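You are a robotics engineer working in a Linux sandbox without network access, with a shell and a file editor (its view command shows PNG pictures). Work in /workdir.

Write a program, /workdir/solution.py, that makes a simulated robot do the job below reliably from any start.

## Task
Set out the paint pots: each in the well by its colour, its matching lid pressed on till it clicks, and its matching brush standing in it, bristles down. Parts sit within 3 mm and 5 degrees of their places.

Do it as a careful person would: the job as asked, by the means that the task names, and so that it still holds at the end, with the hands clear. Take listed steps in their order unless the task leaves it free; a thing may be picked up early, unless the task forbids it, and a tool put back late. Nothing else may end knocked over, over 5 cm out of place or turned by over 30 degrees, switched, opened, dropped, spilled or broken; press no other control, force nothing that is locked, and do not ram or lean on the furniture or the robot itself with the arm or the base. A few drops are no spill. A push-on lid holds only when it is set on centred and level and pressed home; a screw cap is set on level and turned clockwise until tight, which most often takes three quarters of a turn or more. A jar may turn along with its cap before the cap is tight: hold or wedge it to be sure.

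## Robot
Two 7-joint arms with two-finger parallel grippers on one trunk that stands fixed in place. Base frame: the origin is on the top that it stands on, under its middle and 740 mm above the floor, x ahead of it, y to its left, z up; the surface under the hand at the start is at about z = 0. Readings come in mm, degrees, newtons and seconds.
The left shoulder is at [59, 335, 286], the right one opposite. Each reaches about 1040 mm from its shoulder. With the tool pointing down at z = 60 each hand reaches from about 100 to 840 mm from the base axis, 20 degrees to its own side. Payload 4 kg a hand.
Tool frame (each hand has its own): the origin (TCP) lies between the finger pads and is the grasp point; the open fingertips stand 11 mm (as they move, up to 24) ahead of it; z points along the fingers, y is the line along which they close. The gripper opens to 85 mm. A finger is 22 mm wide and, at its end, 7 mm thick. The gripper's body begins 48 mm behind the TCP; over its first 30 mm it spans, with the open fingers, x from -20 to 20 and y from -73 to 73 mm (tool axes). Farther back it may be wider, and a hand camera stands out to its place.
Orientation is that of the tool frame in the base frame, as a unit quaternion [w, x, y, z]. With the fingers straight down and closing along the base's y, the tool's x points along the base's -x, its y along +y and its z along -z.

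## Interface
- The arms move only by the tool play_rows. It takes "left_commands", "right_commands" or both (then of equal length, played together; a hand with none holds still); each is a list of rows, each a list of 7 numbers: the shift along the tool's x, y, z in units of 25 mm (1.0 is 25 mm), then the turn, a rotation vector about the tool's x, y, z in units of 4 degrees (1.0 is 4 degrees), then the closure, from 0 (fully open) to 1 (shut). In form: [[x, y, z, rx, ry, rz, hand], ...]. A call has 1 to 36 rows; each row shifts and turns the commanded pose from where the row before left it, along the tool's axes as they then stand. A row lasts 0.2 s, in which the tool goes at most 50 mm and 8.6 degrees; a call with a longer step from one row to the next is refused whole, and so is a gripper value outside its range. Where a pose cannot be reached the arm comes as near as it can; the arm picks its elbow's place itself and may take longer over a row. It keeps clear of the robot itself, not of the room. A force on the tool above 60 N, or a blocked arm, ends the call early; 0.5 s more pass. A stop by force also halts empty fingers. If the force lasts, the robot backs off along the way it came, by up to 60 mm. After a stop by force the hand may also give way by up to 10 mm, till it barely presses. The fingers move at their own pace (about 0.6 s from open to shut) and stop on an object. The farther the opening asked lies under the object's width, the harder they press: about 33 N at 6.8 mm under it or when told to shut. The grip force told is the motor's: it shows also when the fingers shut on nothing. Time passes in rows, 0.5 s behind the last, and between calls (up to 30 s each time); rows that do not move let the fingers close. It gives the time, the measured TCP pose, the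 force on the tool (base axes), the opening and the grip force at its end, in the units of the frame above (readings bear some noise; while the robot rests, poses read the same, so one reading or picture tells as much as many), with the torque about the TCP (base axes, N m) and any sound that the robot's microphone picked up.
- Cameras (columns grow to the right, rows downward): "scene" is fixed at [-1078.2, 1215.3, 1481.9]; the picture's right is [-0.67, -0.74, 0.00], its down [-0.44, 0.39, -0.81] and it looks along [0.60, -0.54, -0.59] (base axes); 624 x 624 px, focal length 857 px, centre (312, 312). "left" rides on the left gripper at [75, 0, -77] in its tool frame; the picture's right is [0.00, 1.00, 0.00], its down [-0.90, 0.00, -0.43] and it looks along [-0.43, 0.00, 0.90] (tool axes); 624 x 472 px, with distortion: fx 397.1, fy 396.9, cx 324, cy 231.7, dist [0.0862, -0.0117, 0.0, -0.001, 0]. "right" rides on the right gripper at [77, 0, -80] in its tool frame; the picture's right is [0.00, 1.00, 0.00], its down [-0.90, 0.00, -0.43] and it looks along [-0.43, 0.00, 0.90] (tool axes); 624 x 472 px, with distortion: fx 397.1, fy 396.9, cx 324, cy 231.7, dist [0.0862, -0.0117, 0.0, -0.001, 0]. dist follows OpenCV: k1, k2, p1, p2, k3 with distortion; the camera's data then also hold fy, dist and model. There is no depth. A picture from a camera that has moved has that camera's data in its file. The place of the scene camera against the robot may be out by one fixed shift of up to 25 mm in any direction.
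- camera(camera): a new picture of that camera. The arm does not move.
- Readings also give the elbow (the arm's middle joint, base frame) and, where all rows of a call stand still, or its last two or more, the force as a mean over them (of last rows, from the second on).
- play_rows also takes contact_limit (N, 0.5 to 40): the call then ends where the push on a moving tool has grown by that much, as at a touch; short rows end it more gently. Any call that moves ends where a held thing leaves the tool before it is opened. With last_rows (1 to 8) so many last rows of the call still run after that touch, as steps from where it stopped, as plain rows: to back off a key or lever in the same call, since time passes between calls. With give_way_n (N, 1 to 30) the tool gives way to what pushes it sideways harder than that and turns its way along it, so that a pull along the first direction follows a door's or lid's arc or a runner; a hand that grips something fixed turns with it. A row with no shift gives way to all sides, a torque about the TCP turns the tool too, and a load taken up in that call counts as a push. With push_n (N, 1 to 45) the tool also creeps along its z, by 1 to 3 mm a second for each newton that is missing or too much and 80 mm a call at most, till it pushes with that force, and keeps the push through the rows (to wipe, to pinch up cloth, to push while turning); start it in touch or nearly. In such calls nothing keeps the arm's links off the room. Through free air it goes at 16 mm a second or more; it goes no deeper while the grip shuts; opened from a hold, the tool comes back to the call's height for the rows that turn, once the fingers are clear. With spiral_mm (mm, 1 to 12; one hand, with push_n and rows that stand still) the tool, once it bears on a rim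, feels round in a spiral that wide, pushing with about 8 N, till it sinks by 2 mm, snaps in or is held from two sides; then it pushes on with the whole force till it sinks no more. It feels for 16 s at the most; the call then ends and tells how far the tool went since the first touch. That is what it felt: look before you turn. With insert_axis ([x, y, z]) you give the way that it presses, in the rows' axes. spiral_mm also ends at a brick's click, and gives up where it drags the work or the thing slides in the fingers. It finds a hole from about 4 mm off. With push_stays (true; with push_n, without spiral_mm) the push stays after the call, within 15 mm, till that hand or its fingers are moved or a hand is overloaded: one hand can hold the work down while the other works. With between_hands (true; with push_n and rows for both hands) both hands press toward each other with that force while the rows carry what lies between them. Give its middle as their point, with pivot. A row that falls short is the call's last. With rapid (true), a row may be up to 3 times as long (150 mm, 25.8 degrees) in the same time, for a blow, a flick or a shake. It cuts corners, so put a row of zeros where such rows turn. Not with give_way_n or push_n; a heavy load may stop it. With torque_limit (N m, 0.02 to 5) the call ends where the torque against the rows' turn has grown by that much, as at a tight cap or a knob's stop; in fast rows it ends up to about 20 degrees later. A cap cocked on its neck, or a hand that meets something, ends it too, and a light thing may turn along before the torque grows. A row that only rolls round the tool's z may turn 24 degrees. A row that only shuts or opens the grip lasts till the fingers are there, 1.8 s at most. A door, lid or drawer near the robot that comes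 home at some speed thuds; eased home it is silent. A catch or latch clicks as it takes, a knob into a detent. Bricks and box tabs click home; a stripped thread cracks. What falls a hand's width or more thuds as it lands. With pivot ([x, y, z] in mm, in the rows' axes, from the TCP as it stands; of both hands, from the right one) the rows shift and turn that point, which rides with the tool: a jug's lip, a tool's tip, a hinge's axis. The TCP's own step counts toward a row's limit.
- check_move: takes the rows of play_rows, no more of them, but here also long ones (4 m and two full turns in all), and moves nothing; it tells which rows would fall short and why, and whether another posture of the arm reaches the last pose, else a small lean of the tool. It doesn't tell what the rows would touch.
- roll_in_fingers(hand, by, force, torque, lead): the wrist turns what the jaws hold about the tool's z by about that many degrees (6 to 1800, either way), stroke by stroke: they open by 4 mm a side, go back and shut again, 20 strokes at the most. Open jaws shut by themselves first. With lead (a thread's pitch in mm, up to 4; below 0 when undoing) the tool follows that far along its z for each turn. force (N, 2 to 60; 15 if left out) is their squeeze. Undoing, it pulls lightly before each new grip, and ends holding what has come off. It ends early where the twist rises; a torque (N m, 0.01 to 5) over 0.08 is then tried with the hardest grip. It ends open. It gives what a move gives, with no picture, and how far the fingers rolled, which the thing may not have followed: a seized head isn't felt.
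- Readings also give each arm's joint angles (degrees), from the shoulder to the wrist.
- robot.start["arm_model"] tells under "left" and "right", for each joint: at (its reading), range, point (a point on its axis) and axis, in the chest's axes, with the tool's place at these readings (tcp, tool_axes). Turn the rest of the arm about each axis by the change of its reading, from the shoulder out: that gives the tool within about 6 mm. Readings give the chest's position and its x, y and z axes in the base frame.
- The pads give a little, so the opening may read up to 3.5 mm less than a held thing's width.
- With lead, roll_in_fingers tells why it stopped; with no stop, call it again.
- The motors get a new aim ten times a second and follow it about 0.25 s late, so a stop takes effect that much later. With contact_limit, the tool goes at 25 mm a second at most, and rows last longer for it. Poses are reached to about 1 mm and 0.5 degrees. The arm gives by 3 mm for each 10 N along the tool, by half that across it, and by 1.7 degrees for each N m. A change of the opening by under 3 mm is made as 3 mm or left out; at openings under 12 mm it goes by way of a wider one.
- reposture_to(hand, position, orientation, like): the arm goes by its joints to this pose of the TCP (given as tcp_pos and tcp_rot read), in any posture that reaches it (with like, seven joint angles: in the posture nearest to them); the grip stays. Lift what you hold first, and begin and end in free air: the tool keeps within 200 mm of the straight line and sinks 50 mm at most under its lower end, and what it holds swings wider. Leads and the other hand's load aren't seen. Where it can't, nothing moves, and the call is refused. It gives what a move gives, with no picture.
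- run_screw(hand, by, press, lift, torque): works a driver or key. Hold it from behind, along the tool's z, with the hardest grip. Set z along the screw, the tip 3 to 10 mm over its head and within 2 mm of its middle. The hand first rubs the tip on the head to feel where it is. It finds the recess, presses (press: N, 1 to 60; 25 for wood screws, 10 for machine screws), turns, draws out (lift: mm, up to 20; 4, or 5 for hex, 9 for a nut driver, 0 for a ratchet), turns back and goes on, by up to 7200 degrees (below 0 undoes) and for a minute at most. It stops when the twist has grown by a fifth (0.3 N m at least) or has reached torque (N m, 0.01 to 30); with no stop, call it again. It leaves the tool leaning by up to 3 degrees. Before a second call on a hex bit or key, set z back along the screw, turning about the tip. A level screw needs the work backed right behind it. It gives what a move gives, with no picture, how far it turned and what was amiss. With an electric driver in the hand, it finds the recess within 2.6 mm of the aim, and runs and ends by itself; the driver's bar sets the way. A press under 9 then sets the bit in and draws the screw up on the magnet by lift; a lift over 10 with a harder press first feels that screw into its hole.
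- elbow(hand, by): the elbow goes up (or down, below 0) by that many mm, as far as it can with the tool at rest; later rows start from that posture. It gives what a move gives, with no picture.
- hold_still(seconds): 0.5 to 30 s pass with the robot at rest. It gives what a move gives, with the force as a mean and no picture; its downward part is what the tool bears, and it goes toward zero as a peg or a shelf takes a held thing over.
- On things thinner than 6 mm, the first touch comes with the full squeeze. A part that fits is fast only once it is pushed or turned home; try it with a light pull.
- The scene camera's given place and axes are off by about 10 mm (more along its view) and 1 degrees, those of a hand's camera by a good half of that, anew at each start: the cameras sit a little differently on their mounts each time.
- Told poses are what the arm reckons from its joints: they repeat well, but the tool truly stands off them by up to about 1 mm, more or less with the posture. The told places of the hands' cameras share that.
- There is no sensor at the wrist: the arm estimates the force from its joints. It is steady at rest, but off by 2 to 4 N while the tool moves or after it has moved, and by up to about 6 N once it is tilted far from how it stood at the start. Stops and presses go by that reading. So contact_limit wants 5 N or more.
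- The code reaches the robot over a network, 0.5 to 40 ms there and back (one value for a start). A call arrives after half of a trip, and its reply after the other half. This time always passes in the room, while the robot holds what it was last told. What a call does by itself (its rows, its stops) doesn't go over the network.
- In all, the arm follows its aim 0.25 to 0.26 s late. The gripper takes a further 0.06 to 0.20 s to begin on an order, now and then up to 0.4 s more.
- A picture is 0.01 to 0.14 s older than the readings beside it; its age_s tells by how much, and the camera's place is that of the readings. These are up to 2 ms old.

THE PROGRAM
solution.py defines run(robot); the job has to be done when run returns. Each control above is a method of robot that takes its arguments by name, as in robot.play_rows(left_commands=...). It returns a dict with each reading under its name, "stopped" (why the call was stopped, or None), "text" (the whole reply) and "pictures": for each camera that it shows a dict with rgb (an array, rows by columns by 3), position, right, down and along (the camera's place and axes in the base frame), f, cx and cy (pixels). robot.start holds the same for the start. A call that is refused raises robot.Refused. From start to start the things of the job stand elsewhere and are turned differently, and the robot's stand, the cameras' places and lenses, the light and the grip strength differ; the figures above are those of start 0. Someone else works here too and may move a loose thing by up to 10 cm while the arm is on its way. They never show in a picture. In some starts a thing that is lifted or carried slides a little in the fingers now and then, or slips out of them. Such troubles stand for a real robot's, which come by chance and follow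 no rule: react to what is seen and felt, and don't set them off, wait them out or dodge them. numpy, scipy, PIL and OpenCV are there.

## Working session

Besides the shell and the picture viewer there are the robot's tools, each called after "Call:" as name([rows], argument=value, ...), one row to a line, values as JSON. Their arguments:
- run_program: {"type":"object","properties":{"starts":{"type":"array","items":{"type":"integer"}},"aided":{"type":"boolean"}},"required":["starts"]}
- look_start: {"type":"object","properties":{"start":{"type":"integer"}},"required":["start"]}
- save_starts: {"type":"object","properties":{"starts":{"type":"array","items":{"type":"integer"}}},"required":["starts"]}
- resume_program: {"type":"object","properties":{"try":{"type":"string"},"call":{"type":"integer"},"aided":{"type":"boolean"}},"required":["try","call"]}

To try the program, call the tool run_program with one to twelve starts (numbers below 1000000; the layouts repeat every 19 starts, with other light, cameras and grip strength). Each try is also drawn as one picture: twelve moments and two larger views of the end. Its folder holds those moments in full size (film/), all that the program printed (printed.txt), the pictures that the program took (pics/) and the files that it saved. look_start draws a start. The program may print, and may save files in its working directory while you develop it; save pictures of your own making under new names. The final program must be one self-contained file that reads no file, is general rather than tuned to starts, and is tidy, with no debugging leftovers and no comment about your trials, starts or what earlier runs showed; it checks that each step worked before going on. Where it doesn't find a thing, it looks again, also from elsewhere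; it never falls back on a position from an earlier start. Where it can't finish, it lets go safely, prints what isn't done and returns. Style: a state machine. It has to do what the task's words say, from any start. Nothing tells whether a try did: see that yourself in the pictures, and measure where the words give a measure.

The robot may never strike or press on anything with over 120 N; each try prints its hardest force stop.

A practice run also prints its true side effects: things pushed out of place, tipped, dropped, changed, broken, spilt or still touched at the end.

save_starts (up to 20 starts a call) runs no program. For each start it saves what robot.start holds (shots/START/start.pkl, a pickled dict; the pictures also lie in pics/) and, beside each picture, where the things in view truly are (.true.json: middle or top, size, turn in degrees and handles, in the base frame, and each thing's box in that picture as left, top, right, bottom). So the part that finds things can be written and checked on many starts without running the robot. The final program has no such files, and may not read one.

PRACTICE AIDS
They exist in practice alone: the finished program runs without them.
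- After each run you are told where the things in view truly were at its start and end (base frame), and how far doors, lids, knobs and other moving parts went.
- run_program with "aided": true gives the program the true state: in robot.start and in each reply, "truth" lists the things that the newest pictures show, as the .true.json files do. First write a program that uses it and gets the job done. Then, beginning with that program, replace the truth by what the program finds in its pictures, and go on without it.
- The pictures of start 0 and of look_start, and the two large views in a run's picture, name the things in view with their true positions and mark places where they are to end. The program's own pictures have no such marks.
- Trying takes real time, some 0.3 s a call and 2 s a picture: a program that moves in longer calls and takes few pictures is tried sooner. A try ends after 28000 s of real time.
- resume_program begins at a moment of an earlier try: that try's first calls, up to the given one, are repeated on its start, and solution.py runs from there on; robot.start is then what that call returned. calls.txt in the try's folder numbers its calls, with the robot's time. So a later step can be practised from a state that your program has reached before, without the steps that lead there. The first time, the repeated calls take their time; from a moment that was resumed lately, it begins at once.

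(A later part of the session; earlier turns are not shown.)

```bash
cd /workdir/dev; cat s1_base.py s2_arm.py s3_plan.py
```

```text
"""Set out the paint pots: pots into their wells, lids pressed on, brushes stood in them.

The hand cameras are calibrated on the tray and map the table.  Each part is then found, picked
with a grasp that is planned together with its placement, measured in the fingers, placed and
checked.  The state machine that does this is the class Job at the end of the file.
Lengths are in mm and angles in degrees, in the robot's base frame.
"""
from collections import Counter
from dataclasses import dataclass, field
from enum import Enum, auto
from itertools import combinations, product

import cv2
import numpy as np
from scipy.sparse.csgraph import dijkstra
from scipy.spatial.transform import Rotation

HANDS = ("left", "right")
KINDS = ("pot", "lid", "brush")
COLOURS = ("red", "yellow", "green", "blue")
UP = np.array([0.0, 0.0, 1.0])

# ---------------------------------------------------------------- dimensions of the paint set

TRAY_TOP, WELL_FLOOR, WELL_RADIUS, WELL_PITCH = 28.0, 8.0, 25.4, 80.0
TRAY_NEAR, TRAY_FAR, TRAY_HALF = -60.0, 40.0, 165.0     # the tray's sides, from the row of wells
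DOT_OFFSET, DOT_SIZE = -44.0, (10.5, 17.0)              # the colour spot beside each well
BLOCK_SIZE = (70.0, 320.0, 38.0)
REST_SIZE, REST_PLATE, REST_RAIL = (110.0, 200.0, 26.0), 6.0, 45.0
LEAFLET_HALF, LEAFLET_HIGH, LEAFLET_LEAN, LEAFLET_DEEP = 210.0, 265.0, 125.0, 195.0

# Every part is turned about one axis, which points up when the part is in its place.  It is
# given as cylinders (from, to, radius) along that axis, measured from the part's middle.
SHAPE = {
    "pot": [(-30.0, 30.0, 25.0)],
    "lid": [(9.5, 22.5, 28.3), (-22.5, 9.5, 8.8)],
    "brush": [(-80.0, 80.0, 5.5)],
}
HOME_HEIGHT = {"pot": WELL_FLOOR + 30.0, "lid": WELL_FLOOR + 42.5, "brush": WELL_FLOOR + 82.0}


# ---------------------------------------------------------------- geometry

def unit(v):
    return v / np.maximum(np.linalg.norm(v, axis=-1, keepdims=True), 1e-9)


def turn(axis, degrees):
    """Rotation matrices about an axis; both arguments may be arrays."""
    vector = np.asarray(axis, float) * np.radians(np.asarray(degrees, float))[..., None]
    return Rotation.from_rotvec(vector.reshape(-1, 3)).as_matrix().reshape(vector.shape[:-1] + (3, 3))


def apply(matrix, vector):
    return np.einsum("...ij,...j->...i", matrix, vector)


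def angle(a, b):
    return np.degrees(np.arccos(np.clip(np.sum(unit(a) * unit(b), axis=-1), -1, 1)))


def across(axis):
    """Two unit vectors square to an axis, the first one level."""
    level = np.cross(UP, axis)
    level = unit(level) if np.linalg.norm(level) > 1e-3 else np.array([0.0, 1.0, 0.0])
    return level, np.cross(axis, level)


def swing(a, b):
    """The least rotation that takes direction a to direction b."""
    normal = np.cross(a, b)
    return turn(unit(normal) if np.linalg.norm(normal) > 1e-9 else across(a)[0], angle(a, b))


def tool_axes(yaw, tilt=0.0):
    """Tool axes with level jaws.  At yaw 0 the camera is on the robot's side; tilt lifts it."""
    return turn(UP, yaw) @ turn([0, 1, 0], tilt) @ np.diag([-1.0, 1.0, -1.0])


def grid(*values):
    """All combinations of the values, one flat array for each."""
    return [g.ravel() for g in np.meshgrid(*values, indexing="ij")]


@dataclass
class Pose:
    """Where a part is: its middle and the direction of its axis."""
    centre: np.ndarray
    axis: np.ndarray

    def at(self, along):
        return self.centre + along * self.axis

    def raised(self, height):
        return Pose(self.centre + height * UP, self.axis)

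    def tilt(self):
        return angle(self.axis, UP)

    def seen_from(self, position, axes):
        return Pose(axes.T @ (self.centre - position), axes.T @ self.axis)

    def carried_to(self, position, axes):
        return Pose(position + axes @ self.centre, axes @ self.axis)


def on_table(place, points):
    """Points given in the frame of a thing that stands at place = (x, y, yaw)."""
    return np.asarray(points, float) @ turn(UP, place[2]).T + [place[0], place[1], 0.0]


class Box:
    def __init__(self, place, low, high):
        low, high = np.array(low, float), np.array(high, float)
        self.axes, self.half = turn(UP, place[2]), (high - low) / 2
        self.centre = on_table(place, (low + high) / 2)
        self.extent = np.abs(self.axes) @ self.half

    def corners(self):
        return self.centre + (np.transpose(grid([-1, 1], [-1, 1], [-1, 1])) * self.half) @ self.axes.T

    def distance(self, points):
        over = np.abs((points - self.centre) @ self.axes) - self.half
        return np.linalg.norm(np.maximum(over, 0), axis=-1) + np.minimum(over.max(axis=-1), 0)


class Wedge(Box):
    """The leaflet: a box cut off by the leaning front sheet, whose foot is at the place."""

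    def __init__(self, place):
        super().__init__(place, (0, -LEAFLET_HALF, 0), (LEAFLET_DEEP, LEAFLET_HALF, LEAFLET_HIGH))
        self.foot = on_table(place, (0, 0, 0))
        self.normal = self.axes @ unit(np.array([-LEAFLET_HIGH, 0, LEAFLET_LEAN]))

    def corners(self):
        corners = super().corners()
        return corners + np.outer(np.maximum((corners - self.foot) @ self.normal, 0) / -(self.normal @ self.axes[:, 0]), self.axes[:, 0])

    def distance(self, points):
        return np.maximum(super().distance(points), (points - self.foot) @ self.normal)


class Cylinder:
    def __init__(self, a, b, radius):
        a, b = np.array(a, float), np.array(b, float)
        self.centre, self.axis, self.radius = (a + b) / 2, unit(b - a), radius
        self.half = np.linalg.norm(b - a) / 2
        self.extent = np.abs(b - a) / 2 + radius

    def distance(self, points):
        offset = points - self.centre
        along = offset @ self.axis
        radial = np.sqrt(np.maximum(np.sum(offset * offset, axis=-1) - along * along, 0)) - self.radius
        axial = np.abs(along) - self.half
        return np.hypot(np.maximum(radial, 0), np.maximum(axial, 0)) + np.minimum(np.maximum(radial, axial), 0)


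def part_solids(kind, pose):
    return [Cylinder(pose.at(a), pose.at(b), r) for a, b, r in SHAPE[kind]]


def part_points(kind, pose):
    """Points all over a part's surface."""
    u, v = across(pose.axis)
    points = []
    for a, b, r in SHAPE[kind]:
        s, t = grid(np.linspace(a, b, int((b - a) / 12) + 2), np.linspace(0, 2 * np.pi, int(r / 2) + 4, endpoint=False))
        points.append(pose.centre + np.outer(s, pose.axis) + r * (np.outer(np.cos(t), u) + np.outer(np.sin(t), v)))
    return np.vstack(points)


def distance_to(solids, points, reach=30.0):
    """Distance from each point to the nearest solid, cut off at reach (which may be an array)."""
    flat = points.reshape(-1, 3)
    result = np.broadcast_to(reach, points.shape[:-1]).astype(float).ravel()
    for solid in solids:
        near = np.flatnonzero(np.abs(flat[:, 2] - solid.centre[2]) < solid.extent[2] + result)
        for k in (1, 0):
            near = near[np.abs(flat[near, k] - solid.centre[k]) < solid.extent[k] + result[near]]
        if len(near):
            result[near] = np.minimum(result[near], solid.distance(flat[near]))
    return result.reshape(points.shape[:-1])


@dataclass
class Scene:
    """What is known of the table.  Parts are keyed by (kind, colour)."""
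    tray: np.ndarray = None
    block: np.ndarray = None
    rest: np.ndarray = None
    leaflet: np.ndarray = None
    table: np.ndarray = field(default_factory=lambda: np.array([[0.0, 720.0], [-480.0, 480.0]]))    # its x and y bounds
    wells: dict = field(default_factory=dict)       # colour -> offset along the row
    parts: dict = field(default_factory=dict)
    done: set = field(default_factory=set)          # the parts that were seen to be in their places

    def well(self, colour, height):
        return on_table(self.tray, (0, self.wells[colour], height))

    def home(self, key):
        return Pose(self.well(key[1], HOME_HEIGHT[key[0]]), UP)

    def furniture(self):
        """The solids on the table that are not parts."""
        solids = []
        if self.tray is not None:
            solids.append(Box(self.tray, (TRAY_NEAR, -TRAY_HALF, 0), (TRAY_FAR, TRAY_HALF, TRAY_TOP)))
            solids.append(Box(self.tray, (-22, -TRAY_HALF - 20, 0), (2, TRAY_HALF + 20, 6)))
        if self.block is not None:
            x, y, z = BLOCK_SIZE
            solids.append(Box(self.block, (-x / 2, -y / 2, 0), (x / 2, y / 2, z)))
        if self.rest is not None:
            x, y, z = REST_SIZE
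            solids.append(Box(self.rest, (-x / 2, -y / 2, 0), (x / 2, y / 2, REST_PLATE)))
            solids += [Box(self.rest, (s - 5, -y / 2, 0), (s + 5, y / 2, z)) for s in (-REST_RAIL, REST_RAIL)]
        if self.leaflet is not None:
            solids.append(Wedge(self.leaflet))
        return solids

    def things(self, without=()):
        solids = self.furniture()
        for key, pose in self.parts.items():
            if key not in without:
                solids += part_solids(key[0], pose)
        return solids

    def room(self, floor=0.0):
        """The table (up to the height floor), the walls at two of its edges, and the robot's mast."""
        origin, far = (0, 0, 0), 3000
        solids = [Box(origin, (-far, -far, -far), (far, far, floor)),
                  Box(origin, (-far, -far, 0), (far, self.table[1, 0], far)),
                  Box(origin, (self.table[0, 1], -far, 0), (far, far, far)),
                  Cylinder((0, 0, 0), (0, 0, 100), 52), Box(origin, (-105, -35, 60), (65, 35, 115)),
                  Cylinder((0, 0, 100), (-190, 0, 760), 28), Box(origin, (-260, -90, 720), (-40, 90, 1100))]
        if self.leaflet is None:
            solids.append(Box(origin, (440, -far, 0), (far, far, LEAFLET_HIGH + 10)))
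        return solids

# ---------------------------------------------------------------- the arms and their reach

FULL_OPENING = 85.0
CAMERA_PLACE = np.array([76.0, 0.0, -78.0])             # in the tool's axes
EASY_ANGLES = np.array([135.0, 100.0, 135.0, 135.0, 135.0, 96.0, 135.0])
STOWED = np.array([0.0, -22.0, 0.0, 75.0, 0.0, 85.0, 90.0])
SOFT_GAP = 12.0                                         # clearance beyond which more is no better


def fingertip(opening):
    """How far the fingertips stand ahead of the TCP."""
    return 24.2 - 13.2 * ((opening - 8.0) / 77.0) ** 2


def hand_spheres(opening):
    """The hand and wrist as spheres (x, y, z, radius) in the tool's axes, safety margins included."""
    tip, y = fingertip(opening), opening / 2
    spheres = []
    for side in (-1, 1):
        spheres += [(x, side * (y + t), tip - z, 1.2) for x in (-11, 0, 11) for t in (0, 7) for z in (0, 7, 15, 25, 36)]
        spheres += [(x, side * (y + 13), tip - z, 1.5) for x in (-7, 7) for z in (7, 20, 34)]
        knuckle, link = np.array([y + 21, tip - 50]), np.array([57.0, -64 - 0.28 * opening])
        for x in (-8, 8):
            spheres.append((x, side * (y + 9), tip - 46, 10))
            spheres += [(x, side * a, b, 14) for a, b in np.linspace(knuckle, link, 4)]
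        spheres += [(0, side * 20, -68, 23), (0, side * 22, -90, 24), (-42, side * 8, -96, 19), (-42, side * 8, -110, 19)]
        spheres += [(64, side * 11, -151, 22), (64, side * 33, -151, 22)]
    spheres += [(0, 0, -68, 23), (80, 0, -98, 25), (73, 0, -83, 15), (52, 0, -116, 14)]
    spheres += [(0, 0, z, 45) for z in (-128, -155)] + [(0, 0, z, 52) for z in (-190, -230, -270, -315)]
    return np.array(spheres, float)


class Arm:
    """One arm's kinematics, taken from the robot's own model of it."""

    def __init__(self, start, hand):
        model, chest = start["arm_model"][hand], np.array(start["chest axes"]).T
        origin = np.array(start["chest position"])
        self.side = 1.0 if hand == "left" else -1.0
        self.zero, self.limits = np.array(model["at"]), np.array(model["range"])
        self.points = np.array(model["point"]) @ chest.T + origin
        self.joint_axes = unit(np.array(model["axis"]) @ chest.T)
        self.tcp, self.tool = chest @ model["tcp"] + origin, chest @ np.array(model["tool_axes"]).T
        tcp, self.upright_tool, points, axes = (a[0] for a in self.forward(np.zeros((1, 7))))
        self.signs = np.sign(axes.sum(axis=1))
        self.shoulder = np.array([*points[0, :2], points[1, 2]])
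        self.upper, self.fore, self.last = np.diff([points[1, 2], points[3, 2], points[5, 2], tcp[2]])
        self.column = Cylinder(self.shoulder * [1, 1, 0], self.shoulder + 50 * UP, 52)

    def forward(self, angles):
        """TCP, tool axes, joint points and joint axes for each row of joint angles."""
        rotation, shift = np.tile(np.eye(3), (len(angles), 1, 1)), np.zeros((len(angles), 3))
        points, axes = [], []
        for k in range(7):
            points.append(rotation @ self.points[k] + shift)
            axes.append(rotation @ self.joint_axes[k])
            rotation = rotation @ turn(self.joint_axes[k], angles[:, k] - self.zero[k])
            shift = points[-1] - rotation @ self.points[k]
        return rotation @ self.tcp + shift, rotation @ self.tool, np.stack(points, 1), np.stack(axes, 1)

    def inverse(self, position, axes, swivel, flip):
        """Joint angles (nan if out of reach) with the elbow swung by swivel and the wrist flipped or not."""
        def euler(m, other):
            a, b, c = np.degrees([np.arctan2(m[:, 1, 2], m[:, 0, 2]), np.arccos(np.clip(m[:, 2, 2], -1, 1)),
                                  np.arctan2(m[:, 2, 1], -m[:, 2, 0])])
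            other = np.abs(c) > 90 if other is None else other
            return (a + 180 * other + 180) % 360 - 180, np.where(other, -b, b), (c + 180 * other + 180) % 360 - 180

        line = position - self.last * axes[:, :, 2] - self.shoulder
        span, direction = np.linalg.norm(line, axis=1), unit(line)
        cosine = (span ** 2 - self.upper ** 2 - self.fore ** 2) / (2 * self.upper * self.fore)
        bend = np.degrees(np.arccos(np.clip(cosine, -1, 1)))
        out = apply(turn(direction, swivel), unit(UP - direction * direction[:, 2:]))
        along = (self.upper ** 2 - self.fore ** 2 + span ** 2) / (2 * span)
        z = unit(along[:, None] * direction + np.sqrt(np.maximum(self.upper ** 2 - along ** 2, 1))[:, None] * out)
        y = unit(np.cross(z, direction))
        upper = np.stack([np.cross(y, z), y, z], axis=2)
        wrist = (upper @ turn([0, 1, 0], bend)).transpose(0, 2, 1) @ axes @ self.upright_tool.T
        angles = np.stack([*euler(upper, None), bend, *euler(wrist, flip)], axis=1) * self.signs
        angles[np.abs(cosine) > 1] = np.nan
        return angles

    def follow(self, angles, position, axes):
        """The joint angles for nearby poses, reached with the least motion as the robot does it."""
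        for _ in range(4):
            tcp, tool, points, joint_axes = self.forward(angles)
            error = np.hstack([(position - tcp) / 300, Rotation.from_matrix(axes @ tool.transpose(0, 2, 1)).as_rotvec()])
            rate = np.concatenate([np.cross(joint_axes, tcp[:, None] - points) / 300, joint_axes], axis=2)
            normal = rate.transpose(0, 2, 1) @ rate + 1e-4 * np.eye(6)
            angles = angles + np.degrees(apply(rate, np.linalg.solve(normal, error[..., None])[..., 0]))
        return angles

    def strain(self, angles):
        """The cost of a posture: it grows near joint limits and singular postures."""
        spare = np.minimum(angles - self.limits[:, 0], self.limits[:, 1] - angles)
        cost = np.sum((np.maximum(np.abs(angles) - EASY_ANGLES, 0) / (self.limits[:, 1] - EASY_ANGLES)) ** 2, axis=1) * 4
        cost += (np.maximum(30 - np.abs(angles[:, 5]), 0) / 12) ** 2 + (np.maximum(35 - angles[:, 3], 0) / 12) ** 2
        cost += 0.5 * (angles[:, 5] < 0) + np.abs(angles[:, 2]) / 100
        return np.where(np.all(spare > [6, 6, 6, 2, 6, 4, 6], axis=1), cost, np.inf)

    def solids(self, angles):
        """The arm as an obstacle for the other one."""
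        tcp, tool, points, _ = (a[0] for a in self.forward(angles[None]))
        links = [(self.shoulder, points[3], 65), (points[3], points[5], 60), (points[5], tcp + 25 * tool[:, 2], 95)]
        return [self.column] + [Cylinder(a - 45 * unit(b - a), b + 45 * unit(b - a), r) for a, b, r in links]

    def clearance(self, angles, spheres, solids, position=None, axes=None):
        """The least gap to the solids, and to the arm itself, in each posture (up to SOFT_GAP)."""
        tcp, tool, points, _ = self.forward(angles)
        if position is not None:
            tcp, tool = position, axes
        centres, radii = tcp[:, None] + spheres[:, :3] @ tool.transpose(0, 2, 1), spheres[:, 3]
        gap = (distance_to(solids + [self.column], centres, radii + SOFT_GAP) - radii).min(axis=1)
        shoulder, elbow, wrist = self.shoulder, points[:, 3, None], points[:, 5, None]
        share = np.linspace(0.15, 1, 7)[:, None]
        links = np.concatenate([shoulder + share * (elbow - shoulder), elbow + share[:-1] * (wrist - elbow)], axis=1)
        thick = np.array([68.0] * 5 + [78.0] * 3 + [64.0] * 5)
        gap = np.minimum(gap, (distance_to(solids, links, thick + SOFT_GAP) - thick).min(axis=1))
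        offset, direction = centres - shoulder, unit(elbow - shoulder)
        along = np.clip(np.sum(offset * direction, axis=2), 0, self.upper)
        return np.minimum(gap, (np.linalg.norm(offset - along[..., None] * direction, axis=2) - radii - 55).min(axis=1))

    def postures(self, position, axes, spheres, solids):
        """The best posture for each pose, and its cost (infinite where there is none)."""
        count = len(position)
        best, cost = np.zeros((count, 7)), np.full(count, np.inf)
        for swivel in (0.0, -18.0, 18.0, -36.0, 36.0):
            for flip in (False, True):
                todo = np.flatnonzero(cost > abs(swivel) / 20 + 0.5 * flip)
                if not len(todo):
                    continue
                angles = self.inverse(position[todo], axes[todo], np.full(len(todo), swivel), flip)
                trial = self.strain(np.nan_to_num(angles, nan=999.0)) + abs(swivel) / 30
                keep = trial < cost[todo]
                todo, angles, trial = todo[keep], angles[keep], trial[keep]
                if len(todo):
                    trial += crowding(self.clearance(angles, spheres, solids, position[todo], axes[todo]))
                    keep = trial < cost[todo]
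                    best[todo[keep]], cost[todo[keep]] = angles[keep], trial[keep]
        return best, cost


def crowding(gap):
    return np.where(gap < 0, np.inf, 1.5 * (1 - gap / SOFT_GAP) ** 2)


def hand_clearance(position, axes, spheres, solids):
    centres, radii = position[:, None] + spheres[:, :3] @ axes.transpose(0, 2, 1), spheres[:, 3]
    return (distance_to(solids, centres, radii + SOFT_GAP) - radii).min(axis=1)

# ---------------------------------------------------------------- planning of grasps, views and paths

TRAVEL_HEIGHT = 80.0        # hand and load stay above this between their errands
BACK_OFF = 45.0             # the straight way along the fingers to and from a grasp
SIGHT_LEAN = 19.5           # the lean, against the fingers, of the camera's best line of sight


@dataclass
class Hold:
    """A way to hold a part: where along its axis, how deep in the fingers, and the openings for it."""
    along: float
    depth: float
    cost: float
    width: float        # of the part there
    squeeze: float      # the opening asked for to hold it
    opening: float      # the opening on the way to it and from it


HOLDS = {
    "pot": [Hold(*place, 50, 46, 74) for place in ((20, 0, 0.0), (20, -6, 0.3), (8, -6, 1.0))],
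    "lid": [Hold(16, *place, 56.6, 50, 76) for place in ((-4, 0.0), (-9, 0.2), (-14.5, 0.4), (-16, 0.9))],
    "brush": [Hold(*place, 11, 0, 32) for place in ((22, -11, 0.0), (62, -11, 0.6), (0, -11, 0.8), (22, -20, 1.0))],
}
STEM_HOLD = Hold(-12, -10, 3.0, 17.6, 8, 40)            # serves only to turn a lid over
LEANS = np.arange(-135, 136, 15)                        # of the fingers against the part's axis
LEAN_COST = {"pot": 1 / 20, "lid": 1 / 15, "brush": 1 / 45}


@dataclass
class Reach:
    """A pose of the TCP at a part, and the free poses (with their postures) from which it is reached."""
    position: np.ndarray
    axes: np.ndarray
    hover: np.ndarray           # for the empty hand
    hover_angles: np.ndarray
    lifted: np.ndarray          # for the hand with the part in it
    lifted_angles: np.ndarray
    cost: float


@dataclass
class Plan:
    hand: str
    hold: Hold
    held: Pose                  # the part in the tool's axes
    pick: Reach
    target: Pose
    cost: float


def held_pose(hold, lean):
    axis = tool_axes(0.0, lean)[2]
    return Pose(-hold.along * axis - hold.depth * UP, axis)


def load_spheres(kind, held):
    points = part_points(kind, held)
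    return np.c_[points, np.full(len(points), 1.5)]


def rise_needed(position, axes, spheres):
    """How far each pose has to be raised to bring all spheres to the travel height."""
    lowest = (position[:, None, 2] + axes[:, 2] @ spheres[:, :3].T - spheres[:, 3]).min(axis=1)
    return np.maximum(TRAVEL_HEIGHT + SOFT_GAP - lowest, 0)


def reaches(arm, kind, hold, held, pose, solids):
    """All ways, cheapest first, in which an arm can hold a part that is at pose and leave it there."""
    level = tool_axes(np.arange(0.0, 360.0, 10.0), np.degrees(np.arctan2(held.axis[0], -held.axis[2])))
    axes = swing(UP, pose.axis) @ level @ swing(held.axis, level[0, 2])
    axes = axes[axes[:, 2, 2] < 0.3]
    if not len(axes):
        return []
    position = pose.centre - axes @ held.centre
    opened, shut = hand_spheres(hold.opening), hand_spheres(hold.width)
    back = position - BACK_OFF * axes[:, :, 2]
    hover = back + np.outer(rise_needed(back, axes, opened), UP)
    lifted = position + np.outer(rise_needed(position, axes, np.vstack([shut, load_spheres(kind, held)])), UP)
    gap = np.full(len(axes), SOFT_GAP)
    for share in (0.0, 1.0, 0.5, 0.25, 0.75):
        for a, b, spheres in ((position, lifted, shut), (position, back, opened), (back, hover, opened)):
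            k = np.flatnonzero(gap > 0)
            if not len(k):
                return []
            gap[k] = np.minimum(gap[k], hand_clearance(a[k] + share * (b[k] - a[k]), axes[k], spheres, solids))
    wrist = opened[opened[:, 2] < -60]
    angles, cost = np.zeros((len(gap), 7)), crowding(gap)
    angles[k], posture_cost = arm.postures(position[k], axes[k], wrist, solids)
    cost[k] += posture_cost
    k = np.flatnonzero(np.isfinite(cost))
    if not len(k):
        return []
    free = []
    for place in (hover[k], lifted[k]):
        above = arm.follow(arm.follow(angles[k], (position[k] + place) / 2, axes[k]), place, axes[k])
        cost[k] += 0.3 * (arm.strain(above) + crowding(arm.clearance(above, wrist, solids)))
        free += [place, above]
    found = [Reach(*row) for row in zip(position[k], axes[k], *free, cost[k]) if np.isfinite(row[-1])]
    return sorted(found, key=lambda reach: reach.cost)


def effort(a, b):
    """The cost of going from one posture to another."""
    return np.abs(a - b).max(axis=-1) / 150


def plan_move(arms, obstacles, kind, holds, pose, targets, limit=np.inf):
    """The cheapest grasp, by either arm, that takes a part from pose to one of the targets (pose, cost)."""
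    choices = [(abs(lean) * LEAN_COST[kind] + hold.cost, lean, hold) for lean in LEANS for hold in holds]
    best = None
    for base, lean, hold in sorted(choices, key=lambda choice: choice[0]):
        held = held_pose(hold, lean)
        for hand, arm in arms.items():
            picks = reaches(arm, kind, hold, held, pose, obstacles[hand]) if base < limit else []
            for target, extra in targets:
                if not picks or base + picks[0].cost + extra > limit:
                    continue
                for place, pick in product(reaches(arm, kind, hold, held, target, obstacles[hand]), picks):
                    cost = base + pick.cost + extra + place.cost + effort(pick.lifted_angles, place.lifted_angles)
                    if cost < limit:
                        best, limit = Plan(hand, hold, held, pick, target, cost), cost
    return best


def viewpoints(arm, target, distance, solids, slants):
    """Postures in which the hand's camera looks at a point: angles, view directions, yaws and costs."""
    yaw, slant = grid(np.arange(0.0, 360.0, 15.0), np.array(slants, float))
    axes = tool_axes(yaw, SIGHT_LEAN - slant)
    direction = -axes @ tool_axes(0.0, SIGHT_LEAN)[2]
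    position = target - distance * direction - axes @ CAMERA_PLACE
    angles, cost = arm.postures(position, axes, hand_spheres(FULL_OPENING), solids)
    keep = np.isfinite(cost)
    return angles[keep], direction[keep], yaw[keep], cost[keep]


def find_path(arm, start, goal, spheres, solids, rng):
    """Postures that lead from start to goal, in straight lines in joint space (None if none is found)."""
    need = min(8.0, arm.clearance(np.array([start, goal]), spheres, solids).min() - 1.0)

    def free(a, b):
        coarse = np.linspace(a, b, 9)
        tcp, tool, points, _ = arm.forward(coarse)
        marks = np.stack([tcp + 100 * tool[:, :, k] for k in range(3)] + [points[:, 3], points[:, 5]])
        count = int(np.linalg.norm(np.diff(marks, axis=1), axis=2).sum(axis=1).max() / 10) + 2
        return all(arm.clearance(q, spheres, solids).min() >= need for q in (coarse, np.linspace(a, b, count)))

    if free(start, goal):
        return [goal]
    nodes = [np.array([start, goal])]
    tcp, tool, _, _ = arm.forward(nodes[0])
    for height in range(40, 281, 40):
        nodes.append(arm.follow(nodes[-1], tcp + height * UP, tool))
    for spread in (6, 15, 30, 50):
        ends = np.vstack(nodes[:8])
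        mix = rng.random((60, 1))
        nodes.append(mix * ends[0::2][rng.integers(8, size=60)] + (1 - mix) * ends[1::2][rng.integers(8, size=60)]
                     + rng.normal(0, spread, (60, 7)))
    nodes = np.vstack(nodes + [STOWED])
    good = (arm.clearance(nodes, spheres, solids) >= need) & np.isfinite(arm.strain(nodes))
    good[:2] = True
    nodes = nodes[good]
    tcp = arm.forward(nodes)[0]
    length = (np.linalg.norm(nodes[:, None] - nodes, axis=2) + np.linalg.norm(tcp[:, None] - tcp, axis=2) / 5 + 15)
    checked = set()
    for _ in range(400):
        total, previous = dijkstra(length, indices=1, return_predecessors=True)
        if not np.isfinite(total[0]):
            break
        route = [0]
        while route[-1] != 1:
            route.append(previous[route[-1]])
        for a, b in zip(route, route[1:]):
            if (a, b) not in checked and not free(nodes[a], nodes[b]):
                length[a, b] = length[b, a] = 0
                break
            checked.add((a, b))
        else:
            return list(nodes[route[1:]])
    return None


def short_legs(arm, start, goal):
    """Cuts a line in joint space into legs along which the TCP hardly strays from a straight line."""
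    tcp = arm.forward(np.linspace(start, goal, 9))[0]
    strays = np.linalg.norm(tcp - np.linspace(tcp[0], tcp[-1], 9), axis=1).max()
    if strays < 120 and tcp[:, 2].min() > tcp[[0, -1], 2].min() - 30 and np.abs(goal - start).max() < 150:
        return [goal]
    middle = (start + goal) / 2
    return short_legs(arm, start, middle) + short_legs(arm, middle, goal)
```

```bash
cd /workdir/dev; cat s4_vision.py
```

```text
# ---------------------------------------------------------------- pictures, and fitting outlines to them

RED, YELLOW, GREEN, BLUE, WOOD, WHITE, TABLE, OTHER = range(8)
HOLLOW = -1         # not a colour: an opening, which is darker than what is round it


def classify(rgb):
    """A label for each pixel of a picture that is scaled so that the table top is (1, 1, 1)."""
    hue, saturation, value = cv2.split(cv2.cvtColor(cv2.GaussianBlur(rgb, (0, 0), 0.8), cv2.COLOR_RGB2HSV))
    hue = (hue + 30) % 360 - 30
    labels = np.full(hue.shape, OTHER, np.uint8)
    labels[(saturation < 0.15) & (value > 0.35) & (value < 1.6)] = TABLE
    labels[(saturation < 0.26) & (saturation > 0.06) & (value > 1.2) & (hue > -10) & (hue < 70)] = WHITE
    labels[(saturation > 0.26) & (hue > 13) & (hue < 38) & (value > 0.2)] = WOOD
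    for label, low, high, least in ((RED, -20, 11, 0.45), (YELLOW, 36.5, 60, 0.66), (GREEN, 90, 138, 0.3), (BLUE, 218, 245, 0.4)):
        labels[(hue > low) & (hue < high) & (saturation > least) & (value > 0.06)] = label
    return labels


def table_colour(rgb):
    pixels = rgb[:280:4, ::4].reshape(-1, 3).astype(float)
    return np.median(pixels[pixels.min(axis=1) > 0.7 * pixels.max(axis=1)], axis=0)


def sample(image, pixels):
    pixels = pixels.astype(np.float32)
    return cv2.remap(image, pixels[..., 0], pixels[..., 1], cv2.INTER_LINEAR)


def in_sight(eye, points, solids):
    """Whether the way from each point to the eye is free of the solids."""
    way = points[..., None, :] + np.geomspace(0.008, 0.85, 24)[:, None] * (eye - points)[..., None, :]
    return distance_to(solids, way, 1.0).min(axis=-1) > -1


@dataclass
class Piece:
    """A convex piece of a thing, with the label of its colour.  A mark lies on the thing's surface."""
    points: np.ndarray
    label: int = None
    mark: bool = False
    cone: float = 180.0         # it can be seen from within this angle of the thing's axis


class Camera:
    """What is learnt of a hand's camera: its colour cast, and how it sits off its told place."""

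    def __init__(self):
        self.grey = None
        self.error = np.zeros(6)


class Picture:
    def __init__(self, shot, camera, tcp, tool, opening, arms=()):
        if camera.grey is None:
            camera.grey = table_colour(shot["rgb"])
        self.camera, self.tcp, self.tool, self.arms = camera, tcp, tool, list(arms)
        self.told = np.array(shot["position"]), np.array([shot["right"], shot["down"], shot["along"]])
        self.focal, self.middle = np.array([shot["f"], shot.get("fy", shot["f"])]), np.array([shot["cx"], shot["cy"]])
        matrix = np.array([[self.focal[0], 0, shot["cx"]], [0, self.focal[1], shot["cy"]], [0, 0, 1]])
        lens = np.array(shot.get("dist", np.zeros(5)), float)
        self.rgb = cv2.undistort((shot["rgb"] / camera.grey).astype(np.float32), matrix, lens)
        self.frame = cv2.undistort(np.ones(self.rgb.shape[:2], np.float32), matrix, lens) > 0.99
        self.labels, self.opening = classify(self.rgb), opening
        self.settle()

    def placed(self, error):
        position, axes = self.told
        return position + error[:3] @ axes, turn(error[3:], 1.0).T @ axes

    def settle(self):
        """Takes up the camera's latest calibration, and marks what the fingers leave clear."""
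        self.position, self.axes = self.placed(self.camera.error)
        self.clear = self.frame.copy()
        tip, y = fingertip(self.opening), self.opening / 2
        for side in (-1, 1):
            for corners in (grid([-12.0, 12.0], [y - 0.5, y + 9], [tip + 1.5, tip - 40]),
                            grid([-10.0, 10.0], [y + 5, y + 16], [tip - 4, tip - 40]),
                            grid([-16.0, 16.0], [y, y + 34], [tip - 36, tip - 56])):
                self.clear &= ~self.region([self.tcp + (np.transpose(corners) * [1, side, 1]) @ self.tool.T], 1)

    def project(self, local):
        """Pixels of points that are given in the camera's axes."""
        return local[..., :2] / np.maximum(local[..., 2:], 5.0) * self.focal + self.middle

    def pixels(self, points):
        return self.project((points - self.position) @ self.axes.T)

    def at_height(self, pixels, height):
        rays = np.append((pixels - self.middle) / self.focal, np.ones(np.shape(pixels)[:-1] + (1,)), axis=-1) @ self.axes
        return self.position + rays * ((height - self.position[2]) / np.minimum(rays[..., 2], -1e-3))[..., None]

    def shows(self, pixels):
        column, row = np.moveaxis(np.round(pixels).astype(int), -1, 0)
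        inside = (column > 1) & (column < self.clear.shape[1] - 2) & (row > 1) & (row < self.clear.shape[0] - 2)
        return inside & self.clear[row * inside, column * inside]

    def region(self, bodies, grow=0):
        """The pixels that convex bodies cover."""
        mask = np.zeros(self.labels.shape, np.uint8)
        for points in bodies:
            local = (points - self.position) @ self.axes.T
            front, behind = local[local[:, 2] > 10], local[local[:, 2] <= 10][:, None]
            cuts = behind + (front - behind) * (10 - behind[..., 2:]) / (front - behind)[..., 2:]
            if len(front):
                pixels = self.project(np.vstack([front, cuts.reshape(-1, 3)]))
                cv2.fillConvexPoly(mask, cv2.convexHull(np.round(pixels * 4).astype(np.int32)), 1, shift=2)
        return cv2.dilate(mask, np.ones((2 * grow + 1, 2 * grow + 1), np.uint8)) > 0

    def outline(self, pieces, origin, rotation, solids):
        """For each piece, the points of its outline that can be seen, with their pixels and normals."""
        pieces = [q for q in pieces if angle(-origin - rotation @ q.points.mean(axis=0), rotation[:, 2]) <= q.cone]
        hulls = []
        for piece in pieces:
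            pixels = self.project(origin + piece.points @ rotation.T)
            order = cv2.convexHull(pixels.astype(np.float32), returnPoints=False)[:, 0]
            sides = np.roll(pixels[order], -1, axis=0) - pixels[order]
            hulls.append((piece.points[order], pixels[order], sides, unit(sides[:, ::-1] * [1, -1])))
        for piece, (corners, _, sides, normals) in zip(pieces, hulls):
            ends = np.cumsum(np.minimum(np.linalg.norm(sides, axis=1), 500) + 1e-6)
            place = np.interp(np.arange(0, ends[-1] - 1, max(3.0, ends[-1] / 150)), np.r_[0, ends], np.arange(len(ends) + 1))
            k, share = place.astype(int), place[:, None] % 1
            points = corners[k] * (1 - share) + corners[(k + 1) % len(corners)] * share
            local = origin + points @ rotation.T
            pixels = self.project(local)
            keep = (local[:, 2] > 20) & self.shows(pixels - 3 * normals[k]) & self.shows(pixels + 3 * normals[k])
            for other, (_, around, _, outward) in zip(pieces, hulls):
                if other is not piece and not piece.mark:
                    keep &= (pixels @ outward.T - np.sum(around * outward, axis=1)).max(axis=1) > 3
            keep[keep] = in_sight(self.position, self.position + local[keep] @ self.axes, [*solids, *self.arms])
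            yield piece, points[keep], pixels[keep], normals[k][keep]

    def edges(self, pieces, origin, rotation, reach, solids):
        """Looks along each outline's normals for its edge: points, edge pixels, normals, and which were found."""
        steps = np.arange(-reach - 5, reach + 5.1, 0.5)
        result = [(np.zeros((0, 3)), np.zeros((0, 2)), np.zeros((0, 2)), np.zeros(0, bool))]
        for piece, points, pixels, normals in self.outline(pieces, origin, rotation, solids):
            if not len(points):
                continue
            line, rows = pixels[:, None] + steps[:, None] * normals[:, None], np.arange(len(points))
            colours = sample(self.rgb, line)
            slope = np.roll(colours, 2, axis=1) - np.roll(colours, -2, axis=1)
            nearness = (np.abs(steps) <= reach) * (1 - 0.15 * np.abs(steps) / reach)
            if piece.label is None:
                strength = np.linalg.norm(slope, axis=2) * (np.abs(steps) <= reach)
                found = strength.max(axis=1) > 0.08
            elif piece.label == HOLLOW:
                strength = -slope.mean(axis=2) * nearness
                found = strength.max(axis=1) > 0.05
            else:
                painted = (self.labels <= BLUE) & (piece.label > BLUE)      # paint may lie over wood or paper
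                member = sample(np.float32(self.labels == piece.label) + np.float32(0.5) * painted, line)
                contrast = sum(np.roll(member, k, axis=1) - np.roll(member, -k, axis=1) for k in (2, 4, 6)) / 3
                best = (contrast * nearness).argmax(axis=1)
                found = contrast[rows, best] > 0.6
                inner, outer = colours[rows, best - 5], colours[rows, best + 5]
                step = inner - outer                    # less most of what mere shading can do
                step -= 0.7 * unit(inner) * np.sum(unit(inner) * step, axis=1, keepdims=True)
                strength = np.einsum("nkc,nc->nk", slope, step) * (np.abs(steps - steps[best, None]) <= 2.5)
            best = np.clip(strength.argmax(axis=1), 1, len(steps) - 2)
            before, peak, after = (strength[rows, best + k] for k in (-1, 0, 1))
            shift = steps[best] + 0.25 * np.clip((after - before) / np.maximum(2 * peak - before - after, 1e-6), -1, 1)
            edge = pixels + shift[:, None] * normals
            result.append((points, edge, normals, found & self.shows(edge + 2 * normals)))
        return [np.concatenate(column) for column in zip(*result)]


def fit(pictures, pieces, view, start, spread, ranges, solids=()):
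    """Fits a thing's outline to pictures.  view(x, picture) gives the thing's origin and axes in the camera's.

    x is held near start by spread; ranges are the search ranges of the rounds in pixels.  Returns x
    and, for each picture, how many outline points it shows and how many of those lie on an edge.
    """
    size, count = len(start), len(pictures)
    sway = 0.7 if count > 1 else 1e-3           # each picture's told place is a little off
    start, spread = np.r_[start, np.zeros(3 * count)], np.r_[spread, np.full(3 * count, sway)]

    def seen(x, k):
        origin, rotation = view(x[:size], pictures[k])
        return origin + x[size + 3 * k:size + 3 * k + 3], rotation

    def misses(x, k):
        points, edge, normals, found = edges[k]
        origin, rotation = seen(x, k)
        return np.sum((pictures[k].project(origin + points[found] @ rotation.T) - edge[found]) * normals[found], axis=1)

    x, nudges = start.copy(), np.eye(len(start)) * 0.01
    for reach in ranges:
        edges = [pictures[k].edges(pieces, *seen(x, k), reach, solids) for k in range(count)]
        for scale in (reach / 2, reach / 4, reach / 4):
            normal, gradient = np.diag(2.0 / spread ** 2), 2.0 * (x - start) / spread ** 2
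            for k in range(count):
                free = np.r_[:size, size + 3 * k:size + 3 * k + 3]
                miss = misses(x, k)
                rate = np.array([misses(x + nudges[j], k) - miss for j in free]) / 0.01
                weighted = rate / (1 + (miss / scale) ** 2)
                normal[np.ix_(free, free)] += weighted @ rate.T
                gradient[free] += weighted @ miss
            x = x - np.linalg.solve(normal, gradient)
    return x[:size], np.array([(len(edges[k][0]), np.sum(np.abs(misses(x, k)) < 1.3)) for k in range(count)])


def in_camera(position, axes, origin, rotation):
    return axes @ (origin - position), axes @ rotation


def standing(place, picture):
    return in_camera(picture.position, picture.axes, np.r_[place[:2], 0.0], turn(UP, place[2]))


def ring(height, radius, middle=(0.0, 0.0)):
    t = np.linspace(0, 2 * np.pi, 48, endpoint=False)
    return np.c_[np.c_[np.cos(t), np.sin(t)] * radius + middle, np.full(len(t), height)]


def cuboid(xs, ys, zs):
    return np.transpose(grid(xs, ys, zs)).astype(float)


def blobs(mask, least):
    count, labels, stats, _ = cv2.connectedComponentsWithStats(mask.astype(np.uint8))
    return [np.argwhere(labels == k)[:, ::-1] for k in range(1, count) if stats[k, cv2.CC_STAT_AREA] >= least]


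# ---------------------------------------------------------------- the tray and the other furniture

def dots(scene):
    return [Piece(ring(TRAY_TOP, DOT_SIZE, (DOT_OFFSET, y)), COLOURS.index(c), True) for c, y in scene.wells.items()]


def tray_marks(scene):
    """The marks on the tray that can be seen, with the openings of the parts that are set in it."""
    marks = dots(scene) + [Piece(cuboid([TRAY_NEAR, TRAY_FAR], [-TRAY_HALF, TRAY_HALF], [TRAY_TOP]), None, True)]
    for colour, y in scene.wells.items():
        top = next((kind for kind in KINDS[::-1] if (kind, colour) in scene.done), None)
        if top is None:
            marks.append(Piece(ring(TRAY_TOP, WELL_RADIUS, (0, y)), None, True))
        elif top in OPENING:
            along, radius, cone = OPENING[top]
            marks.append(Piece(ring(HOME_HEIGHT[top] + along, radius, (0, y)), HOLLOW, True, cone))
    return marks


def find_tray(picture, scene):
    """Looks for four colour spots in a row, and notes the tray's place and which well is which."""
    spots = []
    for label in range(4):
        for blob in blobs((picture.labels == label) & picture.clear, 100):
            points = picture.at_height(blob, TRAY_TOP)[:, :2]
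            if np.all(np.abs(2 * np.sqrt(np.linalg.eigvalsh(np.cov(points.T))) - DOT_SIZE) < 5):
                spots.append((label, points.mean(axis=0)))
    offsets = (np.arange(4) - 1.5) * WELL_PITCH
    for row in combinations(sorted(spots, key=lambda spot: spot[1][1]), 4):
        labels, points = [spot[0] for spot in row], np.array([spot[1] for spot in row])
        middle, direction = points.mean(axis=0), unit(points[-1] - points[0])
        if len(set(labels)) == 4 and np.abs(points - middle - np.outer(offsets, direction)).max() < 10:
            place = np.r_[middle, np.degrees(np.arctan2(-direction[0], direction[1]))]
            scene.tray = np.r_[on_table(place, (-DOT_OFFSET, 0, 0))[:2], place[2]]
            scene.wells = {COLOURS[label]: y for label, y in zip(labels, offsets)}
            return True
    return False


def calibrate(pictures, scene, tray_spread):
    """Fits the tray's place and one camera's error to its pictures.  Returns the share of edges that agree."""
    def view(x, picture):
        return in_camera(*picture.placed(x[3:]), np.r_[x[:2], 0.0], turn(UP, x[2]))

    camera, spread = pictures[0].camera, np.r_[tray_spread, 6, 6, 6, 0.7, 0.7, 0.7]
    x, _ = fit(pictures, dots(scene), view, np.r_[scene.tray, camera.error], spread, (28, 14, 7))
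    x, support = fit(pictures, tray_marks(scene), view, x, spread, (4, 3, 2, 2))
    scene.tray, camera.error = x[:3], x[3:]
    for picture in pictures:
        picture.settle()
    return support[:, 1] / np.maximum(support[:, 0], 1)


def register(picture, scene, solids):
    """Shifts a picture's place so that it shows the tray where the tray is."""
    def view(x, _):
        return in_camera(picture.position + x, picture.axes, np.r_[scene.tray[:2], 0.0], turn(UP, scene.tray[2]))

    shift, support = fit([picture], tray_marks(scene), view, np.zeros(3), [1.5, 1.5, 1.5], (8, 4, 2), solids)
    if support[0, 1] > 30:
        picture.position = picture.position + shift


class Map:
    """Views of the table from above, pieced together from pictures."""
    CELL = 4.0

    def __init__(self, pictures):
        self.pictures = pictures
        self.x, self.y = np.arange(-200, 1000, self.CELL), np.arange(-1000, 900, self.CELL)
        self.cells = np.stack(np.meshgrid(self.x, self.y, [0.0], indexing="ij"), axis=-1)[:, :, 0]

    def view(self, label, height):
        """From 1 where all pictures show the label at that height to -1 where none does; paint does not count."""
        total, count = 0.0, 0.5
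        for picture in self.pictures:
            votes = np.where(picture.labels == label, 1.0, -1.0) * (picture.clear & (picture.labels > BLUE))
            votes = sample(votes.astype(np.float32), picture.pixels(self.cells + height * UP))
            total, count = total + votes, count + np.abs(votes)
        return total / count

    def extent(self, inside):
        """The least and greatest x and y to which the table top is seen to reach from a point inside it."""
        top = cv2.erode((self.view(TABLE, 0.0) > 0.3).astype(np.uint8), np.ones((3, 3), np.uint8))
        bounds = []
        for k, values in enumerate((self.x, self.y)):
            bare = values[top.sum(axis=1 - k) * self.CELL < 60]
            bounds.append((bare[bare < inside[k]].max(initial=values[0]), bare[bare > inside[k]].min(initial=values[-1])))
        return np.array(bounds)

    def search(self, view, patches, yaws):
        """The place at which patches (solid, weight) agree best with a view, and how well (up to 1)."""
        half = 60
        offsets = self.cells[:2 * half + 1, :2 * half + 1] - self.cells[half, half] + UP
        best = (-np.inf, None)
        for yaw in yaws:
            kernel = sum(weight * (Box((0, 0, yaw), (*low, 0), (*high, 2)).distance(offsets) < 0) for low, high, weight in patches)
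            score = cv2.filter2D(view, -1, (kernel / np.abs(kernel).sum()).astype(np.float32), borderType=cv2.BORDER_CONSTANT)
            i, j = np.unravel_index(score.argmax(), score.shape)
            if score[i, j] > best[0]:
                best = score[i, j], np.array([self.x[i], self.y[j], yaw])
        return best


def leaflet_sheet():
    return np.array([(LEAFLET_LEAN * h, y, LEAFLET_HIGH * h) for h in (0, 1) for y in (-LEAFLET_HALF, LEAFLET_HALF)])


def find_furniture(pictures, scene):
    """Notes the table's edges and the places of the leaflet, the lid block and the brush rest."""
    def refined(score, place, pieces, solids):
        if score < 0.3:
            return None
        near = [p for p in pictures if p.shows(p.pixels(on_table(place, np.vstack([q.points for q in pieces])))).any()]
        return fit(near, pieces, standing, place, [8, 8, 3], (10, 6, 3), solids)[0]

    plan = Map(pictures)
    scene.table = plan.extent(scene.tray)
    within = np.all((plan.cells[..., :2] > scene.table[:, 0]) & (plan.cells[..., :2] < scene.table[:, 1]), axis=-1)
    foot = [((0, -LEAFLET_HALF), (40, LEAFLET_HALF), 2), ((-20, -LEAFLET_HALF - 25), (40, LEAFLET_HALF + 25), -1)]
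    found = plan.search(plan.view(WHITE, 0.0) * within, foot, np.arange(-45, 46, 3))
    scene.leaflet = refined(*found, [Piece(leaflet_sheet(), WHITE)], [])
    scene.block = scene.rest = None
    x, y, z = np.array(REST_SIZE) / [2, 2, 1]
    rest = [cuboid([-x, x], [-y, y], [0, REST_PLATE])]
    rest += [cuboid([s - 5, s + 5], [-y, y], [0, z]) for s in (-REST_RAIL, REST_RAIL)]
    x, y, z = np.array(BLOCK_SIZE) / [2, 2, 1]
    for name, bodies in (("block", [cuboid([-x, x], [-y, y], [0, z])]), ("rest", rest)):
        solids, corner = scene.furniture(), np.vstack(bodies).max(axis=0)
        view = plan.view(WOOD, corner[2] * 0.6)
        view[distance_to(solids, plan.cells + UP, 10.0) < 4] = -0.3
        patches = [(-corner[:2], corner[:2], 2), (-corner[:2] - 14, corner[:2] + 14, -1)]
        found = plan.search(np.where(within, view, -1), patches, np.arange(-90, 90, 3))
        setattr(scene, name, refined(*found, [Piece(body, WOOD) for body in bodies], solids))


# ---------------------------------------------------------------- the parts in the pictures

# The painted pieces of each part as (along, radius), and the ways it can lie as (height, tilt).
PROFILE = {
    "pot": [[(-30, 24.6), (30, 24.6)]],
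    "lid": [[(9.5, 28.3), (20.5, 28.3), (22.5, 26.5)], [(-22.5, 8.8), (9.5, 8.8)]],
    "brush": [[(-35, 5.5), (50, 5.5), (78, 4), (80, 2.5)]],
}
OPENING = {"pot": (30.0, 22.8, 75.0), "lid": (10.5, 7.0, 35.0)}
RESTING = {
    "pot": [(30, 0), (25, 90)],
    "lid": [(22.5, 0), (28.5, 0), (20, 60), (29, 90), (22.5, 180)],
    "brush": [(24, 90), (5.5, 90), (33.5, 90), (43.5, 90)],
}


def part_pieces(key):
    def turned(profile):
        return np.vstack([ring(along, radius) for along, radius in profile])

    pieces = [Piece(turned(profile), COLOURS.index(key[1])) for profile in PROFILE[key[0]]]
    if key[0] in OPENING:
        along, radius, cone = OPENING[key[0]]
        pieces.append(Piece(ring(along, radius), HOLLOW, True, cone))
    if key[0] == "brush":
        pieces += [Piece(turned([(-59, 5.3), (-35, 5.3)])), Piece(turned([(-80, 2), (-76, 4), (-68, 5.2), (-59, 4.6)]), WOOD)]
    return pieces


def part_bodies(kind, pose):
    """The whole part as convex bodies, for masking it in pictures."""
    return [pose.centre + piece.points @ swing(UP, pose.axis).T for piece in part_pieces((kind, COLOURS[0]))]


def measure(key, pose, pictures, solids, spread, ranges=(8, 5, 3, 2), hinge=None):
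    """Fits a part to the pictures.  Returns its pose and how well they bear it out (0 to 1).

    spread is for its shift, its tilt about the hinge (a level one if none is given), and its swing.
    """
    hinge = across(pose.axis)[0] if hinge is None else hinge
    turns, upright = np.array([hinge, np.cross(pose.axis, hinge)]), swing(UP, pose.axis)

    def view(x, picture):
        return in_camera(picture.position, picture.axes, pose.centre + x[:3], turn(x[3:] @ turns, 1.0) @ upright)

    x, support = fit(pictures, part_pieces(key), view, np.zeros(5), spread, ranges, solids)
    return Pose(pose.centre + x[:3], turn(x[3:] @ turns, 1.0) @ pose.axis), support[:, 1].sum() / (support[:, 0].sum() + 5)


def settled(kind, pose):
    """A measured pose, made exact where it is near to standing on the table or in the block."""
    for height, tilt in RESTING[kind]:
        if tilt == 0 and pose.tilt() < 3 and abs(pose.centre[2] - height) < 2.7:
            return Pose(np.r_[pose.centre[:2], height], UP)
    return pose


def printed(scene):
    """The colour spots on the tray's top and side, and the leaflet with its drawings, as convex bodies."""
    bodies = [on_table(scene.tray, dot.points) for dot in dots(scene)]
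    bodies += [on_table(scene.tray, dot.points[:, ::-1] * [0, 1, 1] + [TRAY_NEAR, 0, 58]) for dot in dots(scene)]
    return bodies + ([] if scene.leaflet is None else [on_table(scene.leaflet, leaflet_sheet())])


def shows_change(picture, scene):
    """Whether a picture shows paint or wood on the table where none is known to be."""
    known = printed(scene) + [body for key, pose in scene.parts.items() for body in part_bodies(key[0], pose)]
    known += [solid.corners() for solid in scene.furniture()]
    scale = picture.position[2] / picture.focal[0]
    strange = (picture.labels <= WOOD) & picture.clear & ~picture.region(known, int(5 / scale) + 1)
    points = picture.at_height(np.argwhere(cv2.erode(strange.astype(np.uint8), np.ones((3, 3), np.uint8)))[:, ::-1], 0.0)
    inside = np.all((points[:, :2] > scene.table[:, 0] + 15) & (points[:, :2] < scene.table[:, 1] - 15), axis=1)
    return inside.sum() * scale ** 2 > 150


def guesses(picture, key, scene):
    """Resting poses of a part, each with its misfit in mm, whose outlines are like a patch of its colour."""
    kind, colour = key
    known = printed(scene) + [body for other, pose in scene.parts.items() if other[1] == colour and other != key
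                              for body in part_bodies(other[0], pose)]
    mask = (picture.labels == COLOURS.index(colour)) & picture.clear & ~picture.region(known, 2)
    poses = [(height, turn(UP, yaw) @ turn([0, 1, 0], tilt)) for height, tilt in RESTING[kind]
             for yaw in (range(0, 360, 6) if tilt % 180 else [0])]
    heights, frames = (np.array(column) for column in zip(*poses))
    points = np.vstack([ring(*circle)[::3] for profile in PROFILE[kind] for circle in profile]) @ frames.transpose(0, 2, 1)
    compass, found = ring(0, 1)[::2, :2], []
    for blob in blobs(cv2.morphologyEx(mask.astype(np.uint8), cv2.MORPH_CLOSE, np.ones((3, 3))), 150):
        middle = np.tile(blob.mean(axis=0), (len(poses), 1))
        for _ in range(2):
            centres = picture.at_height(middle, heights)
            excess = (blob @ compass.T).max(axis=0) - (picture.pixels(centres[:, None] + points) @ compass.T).max(axis=1)
            shift = excess @ compass * 2 / len(compass)
            middle += shift
        misfit = np.sqrt(np.mean((excess - shift @ compass.T) ** 2, axis=1))
        misfit *= np.linalg.norm(centres - picture.position, axis=1) / picture.focal[0]
        misfit[~np.all((centres[:, :2] > scene.table[:, 0]) & (centres[:, :2] < scene.table[:, 1]), axis=1)] = np.inf
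        found += [(misfit[k], Pose(centres[k], frames[k, :, 2])) for k in np.flatnonzero(misfit < 6)]
    return found


def rests(kind, pose, solids):
    """Whether a part could lie so: on something, and inside nothing."""
    a, b, _ = SHAPE[kind][0]
    points = part_points(kind, pose)
    borne = min(points[:, 2].min(), distance_to(solids, points).min()) < 5
    return borne and distance_to(solids, pose.at(np.linspace(a, b, 81)[:, None])).min() > -3.5


def locate(key, pictures, scene):
    """The pose of a loose part that the pictures bear out best, and how well (None if it is not seen)."""
    solids, tried, best = scene.things(without=[key]), [], (None, 0.0)
    for _, pose in sorted((guess for picture in pictures for guess in guesses(picture, key, scene)), key=lambda g: g[0]):
        if len(tried) == 6:
            break
        if any(np.linalg.norm(pose.centre - old.centre) < 14 and angle(pose.axis, old.axis) < 35 for old in tried):
            continue
        if not rests(key[0], pose, solids):
            continue
        tried.append(pose)
        near = sorted((p for p in pictures if p.shows(p.pixels(pose.centre))), key=lambda p: np.linalg.norm(p.position - pose.centre))
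        if near:
            fitted, score = measure(key, pose, near[:4], solids, [10, 10, 2, 3, 3 if pose.tilt() % 180 < 1 else 10])
            score -= 0.02 * max(abs(fitted.centre[2] - pose.centre[2]) - 5, 0)
            if score > best[1]:
                best = fitted, score
    return best
```

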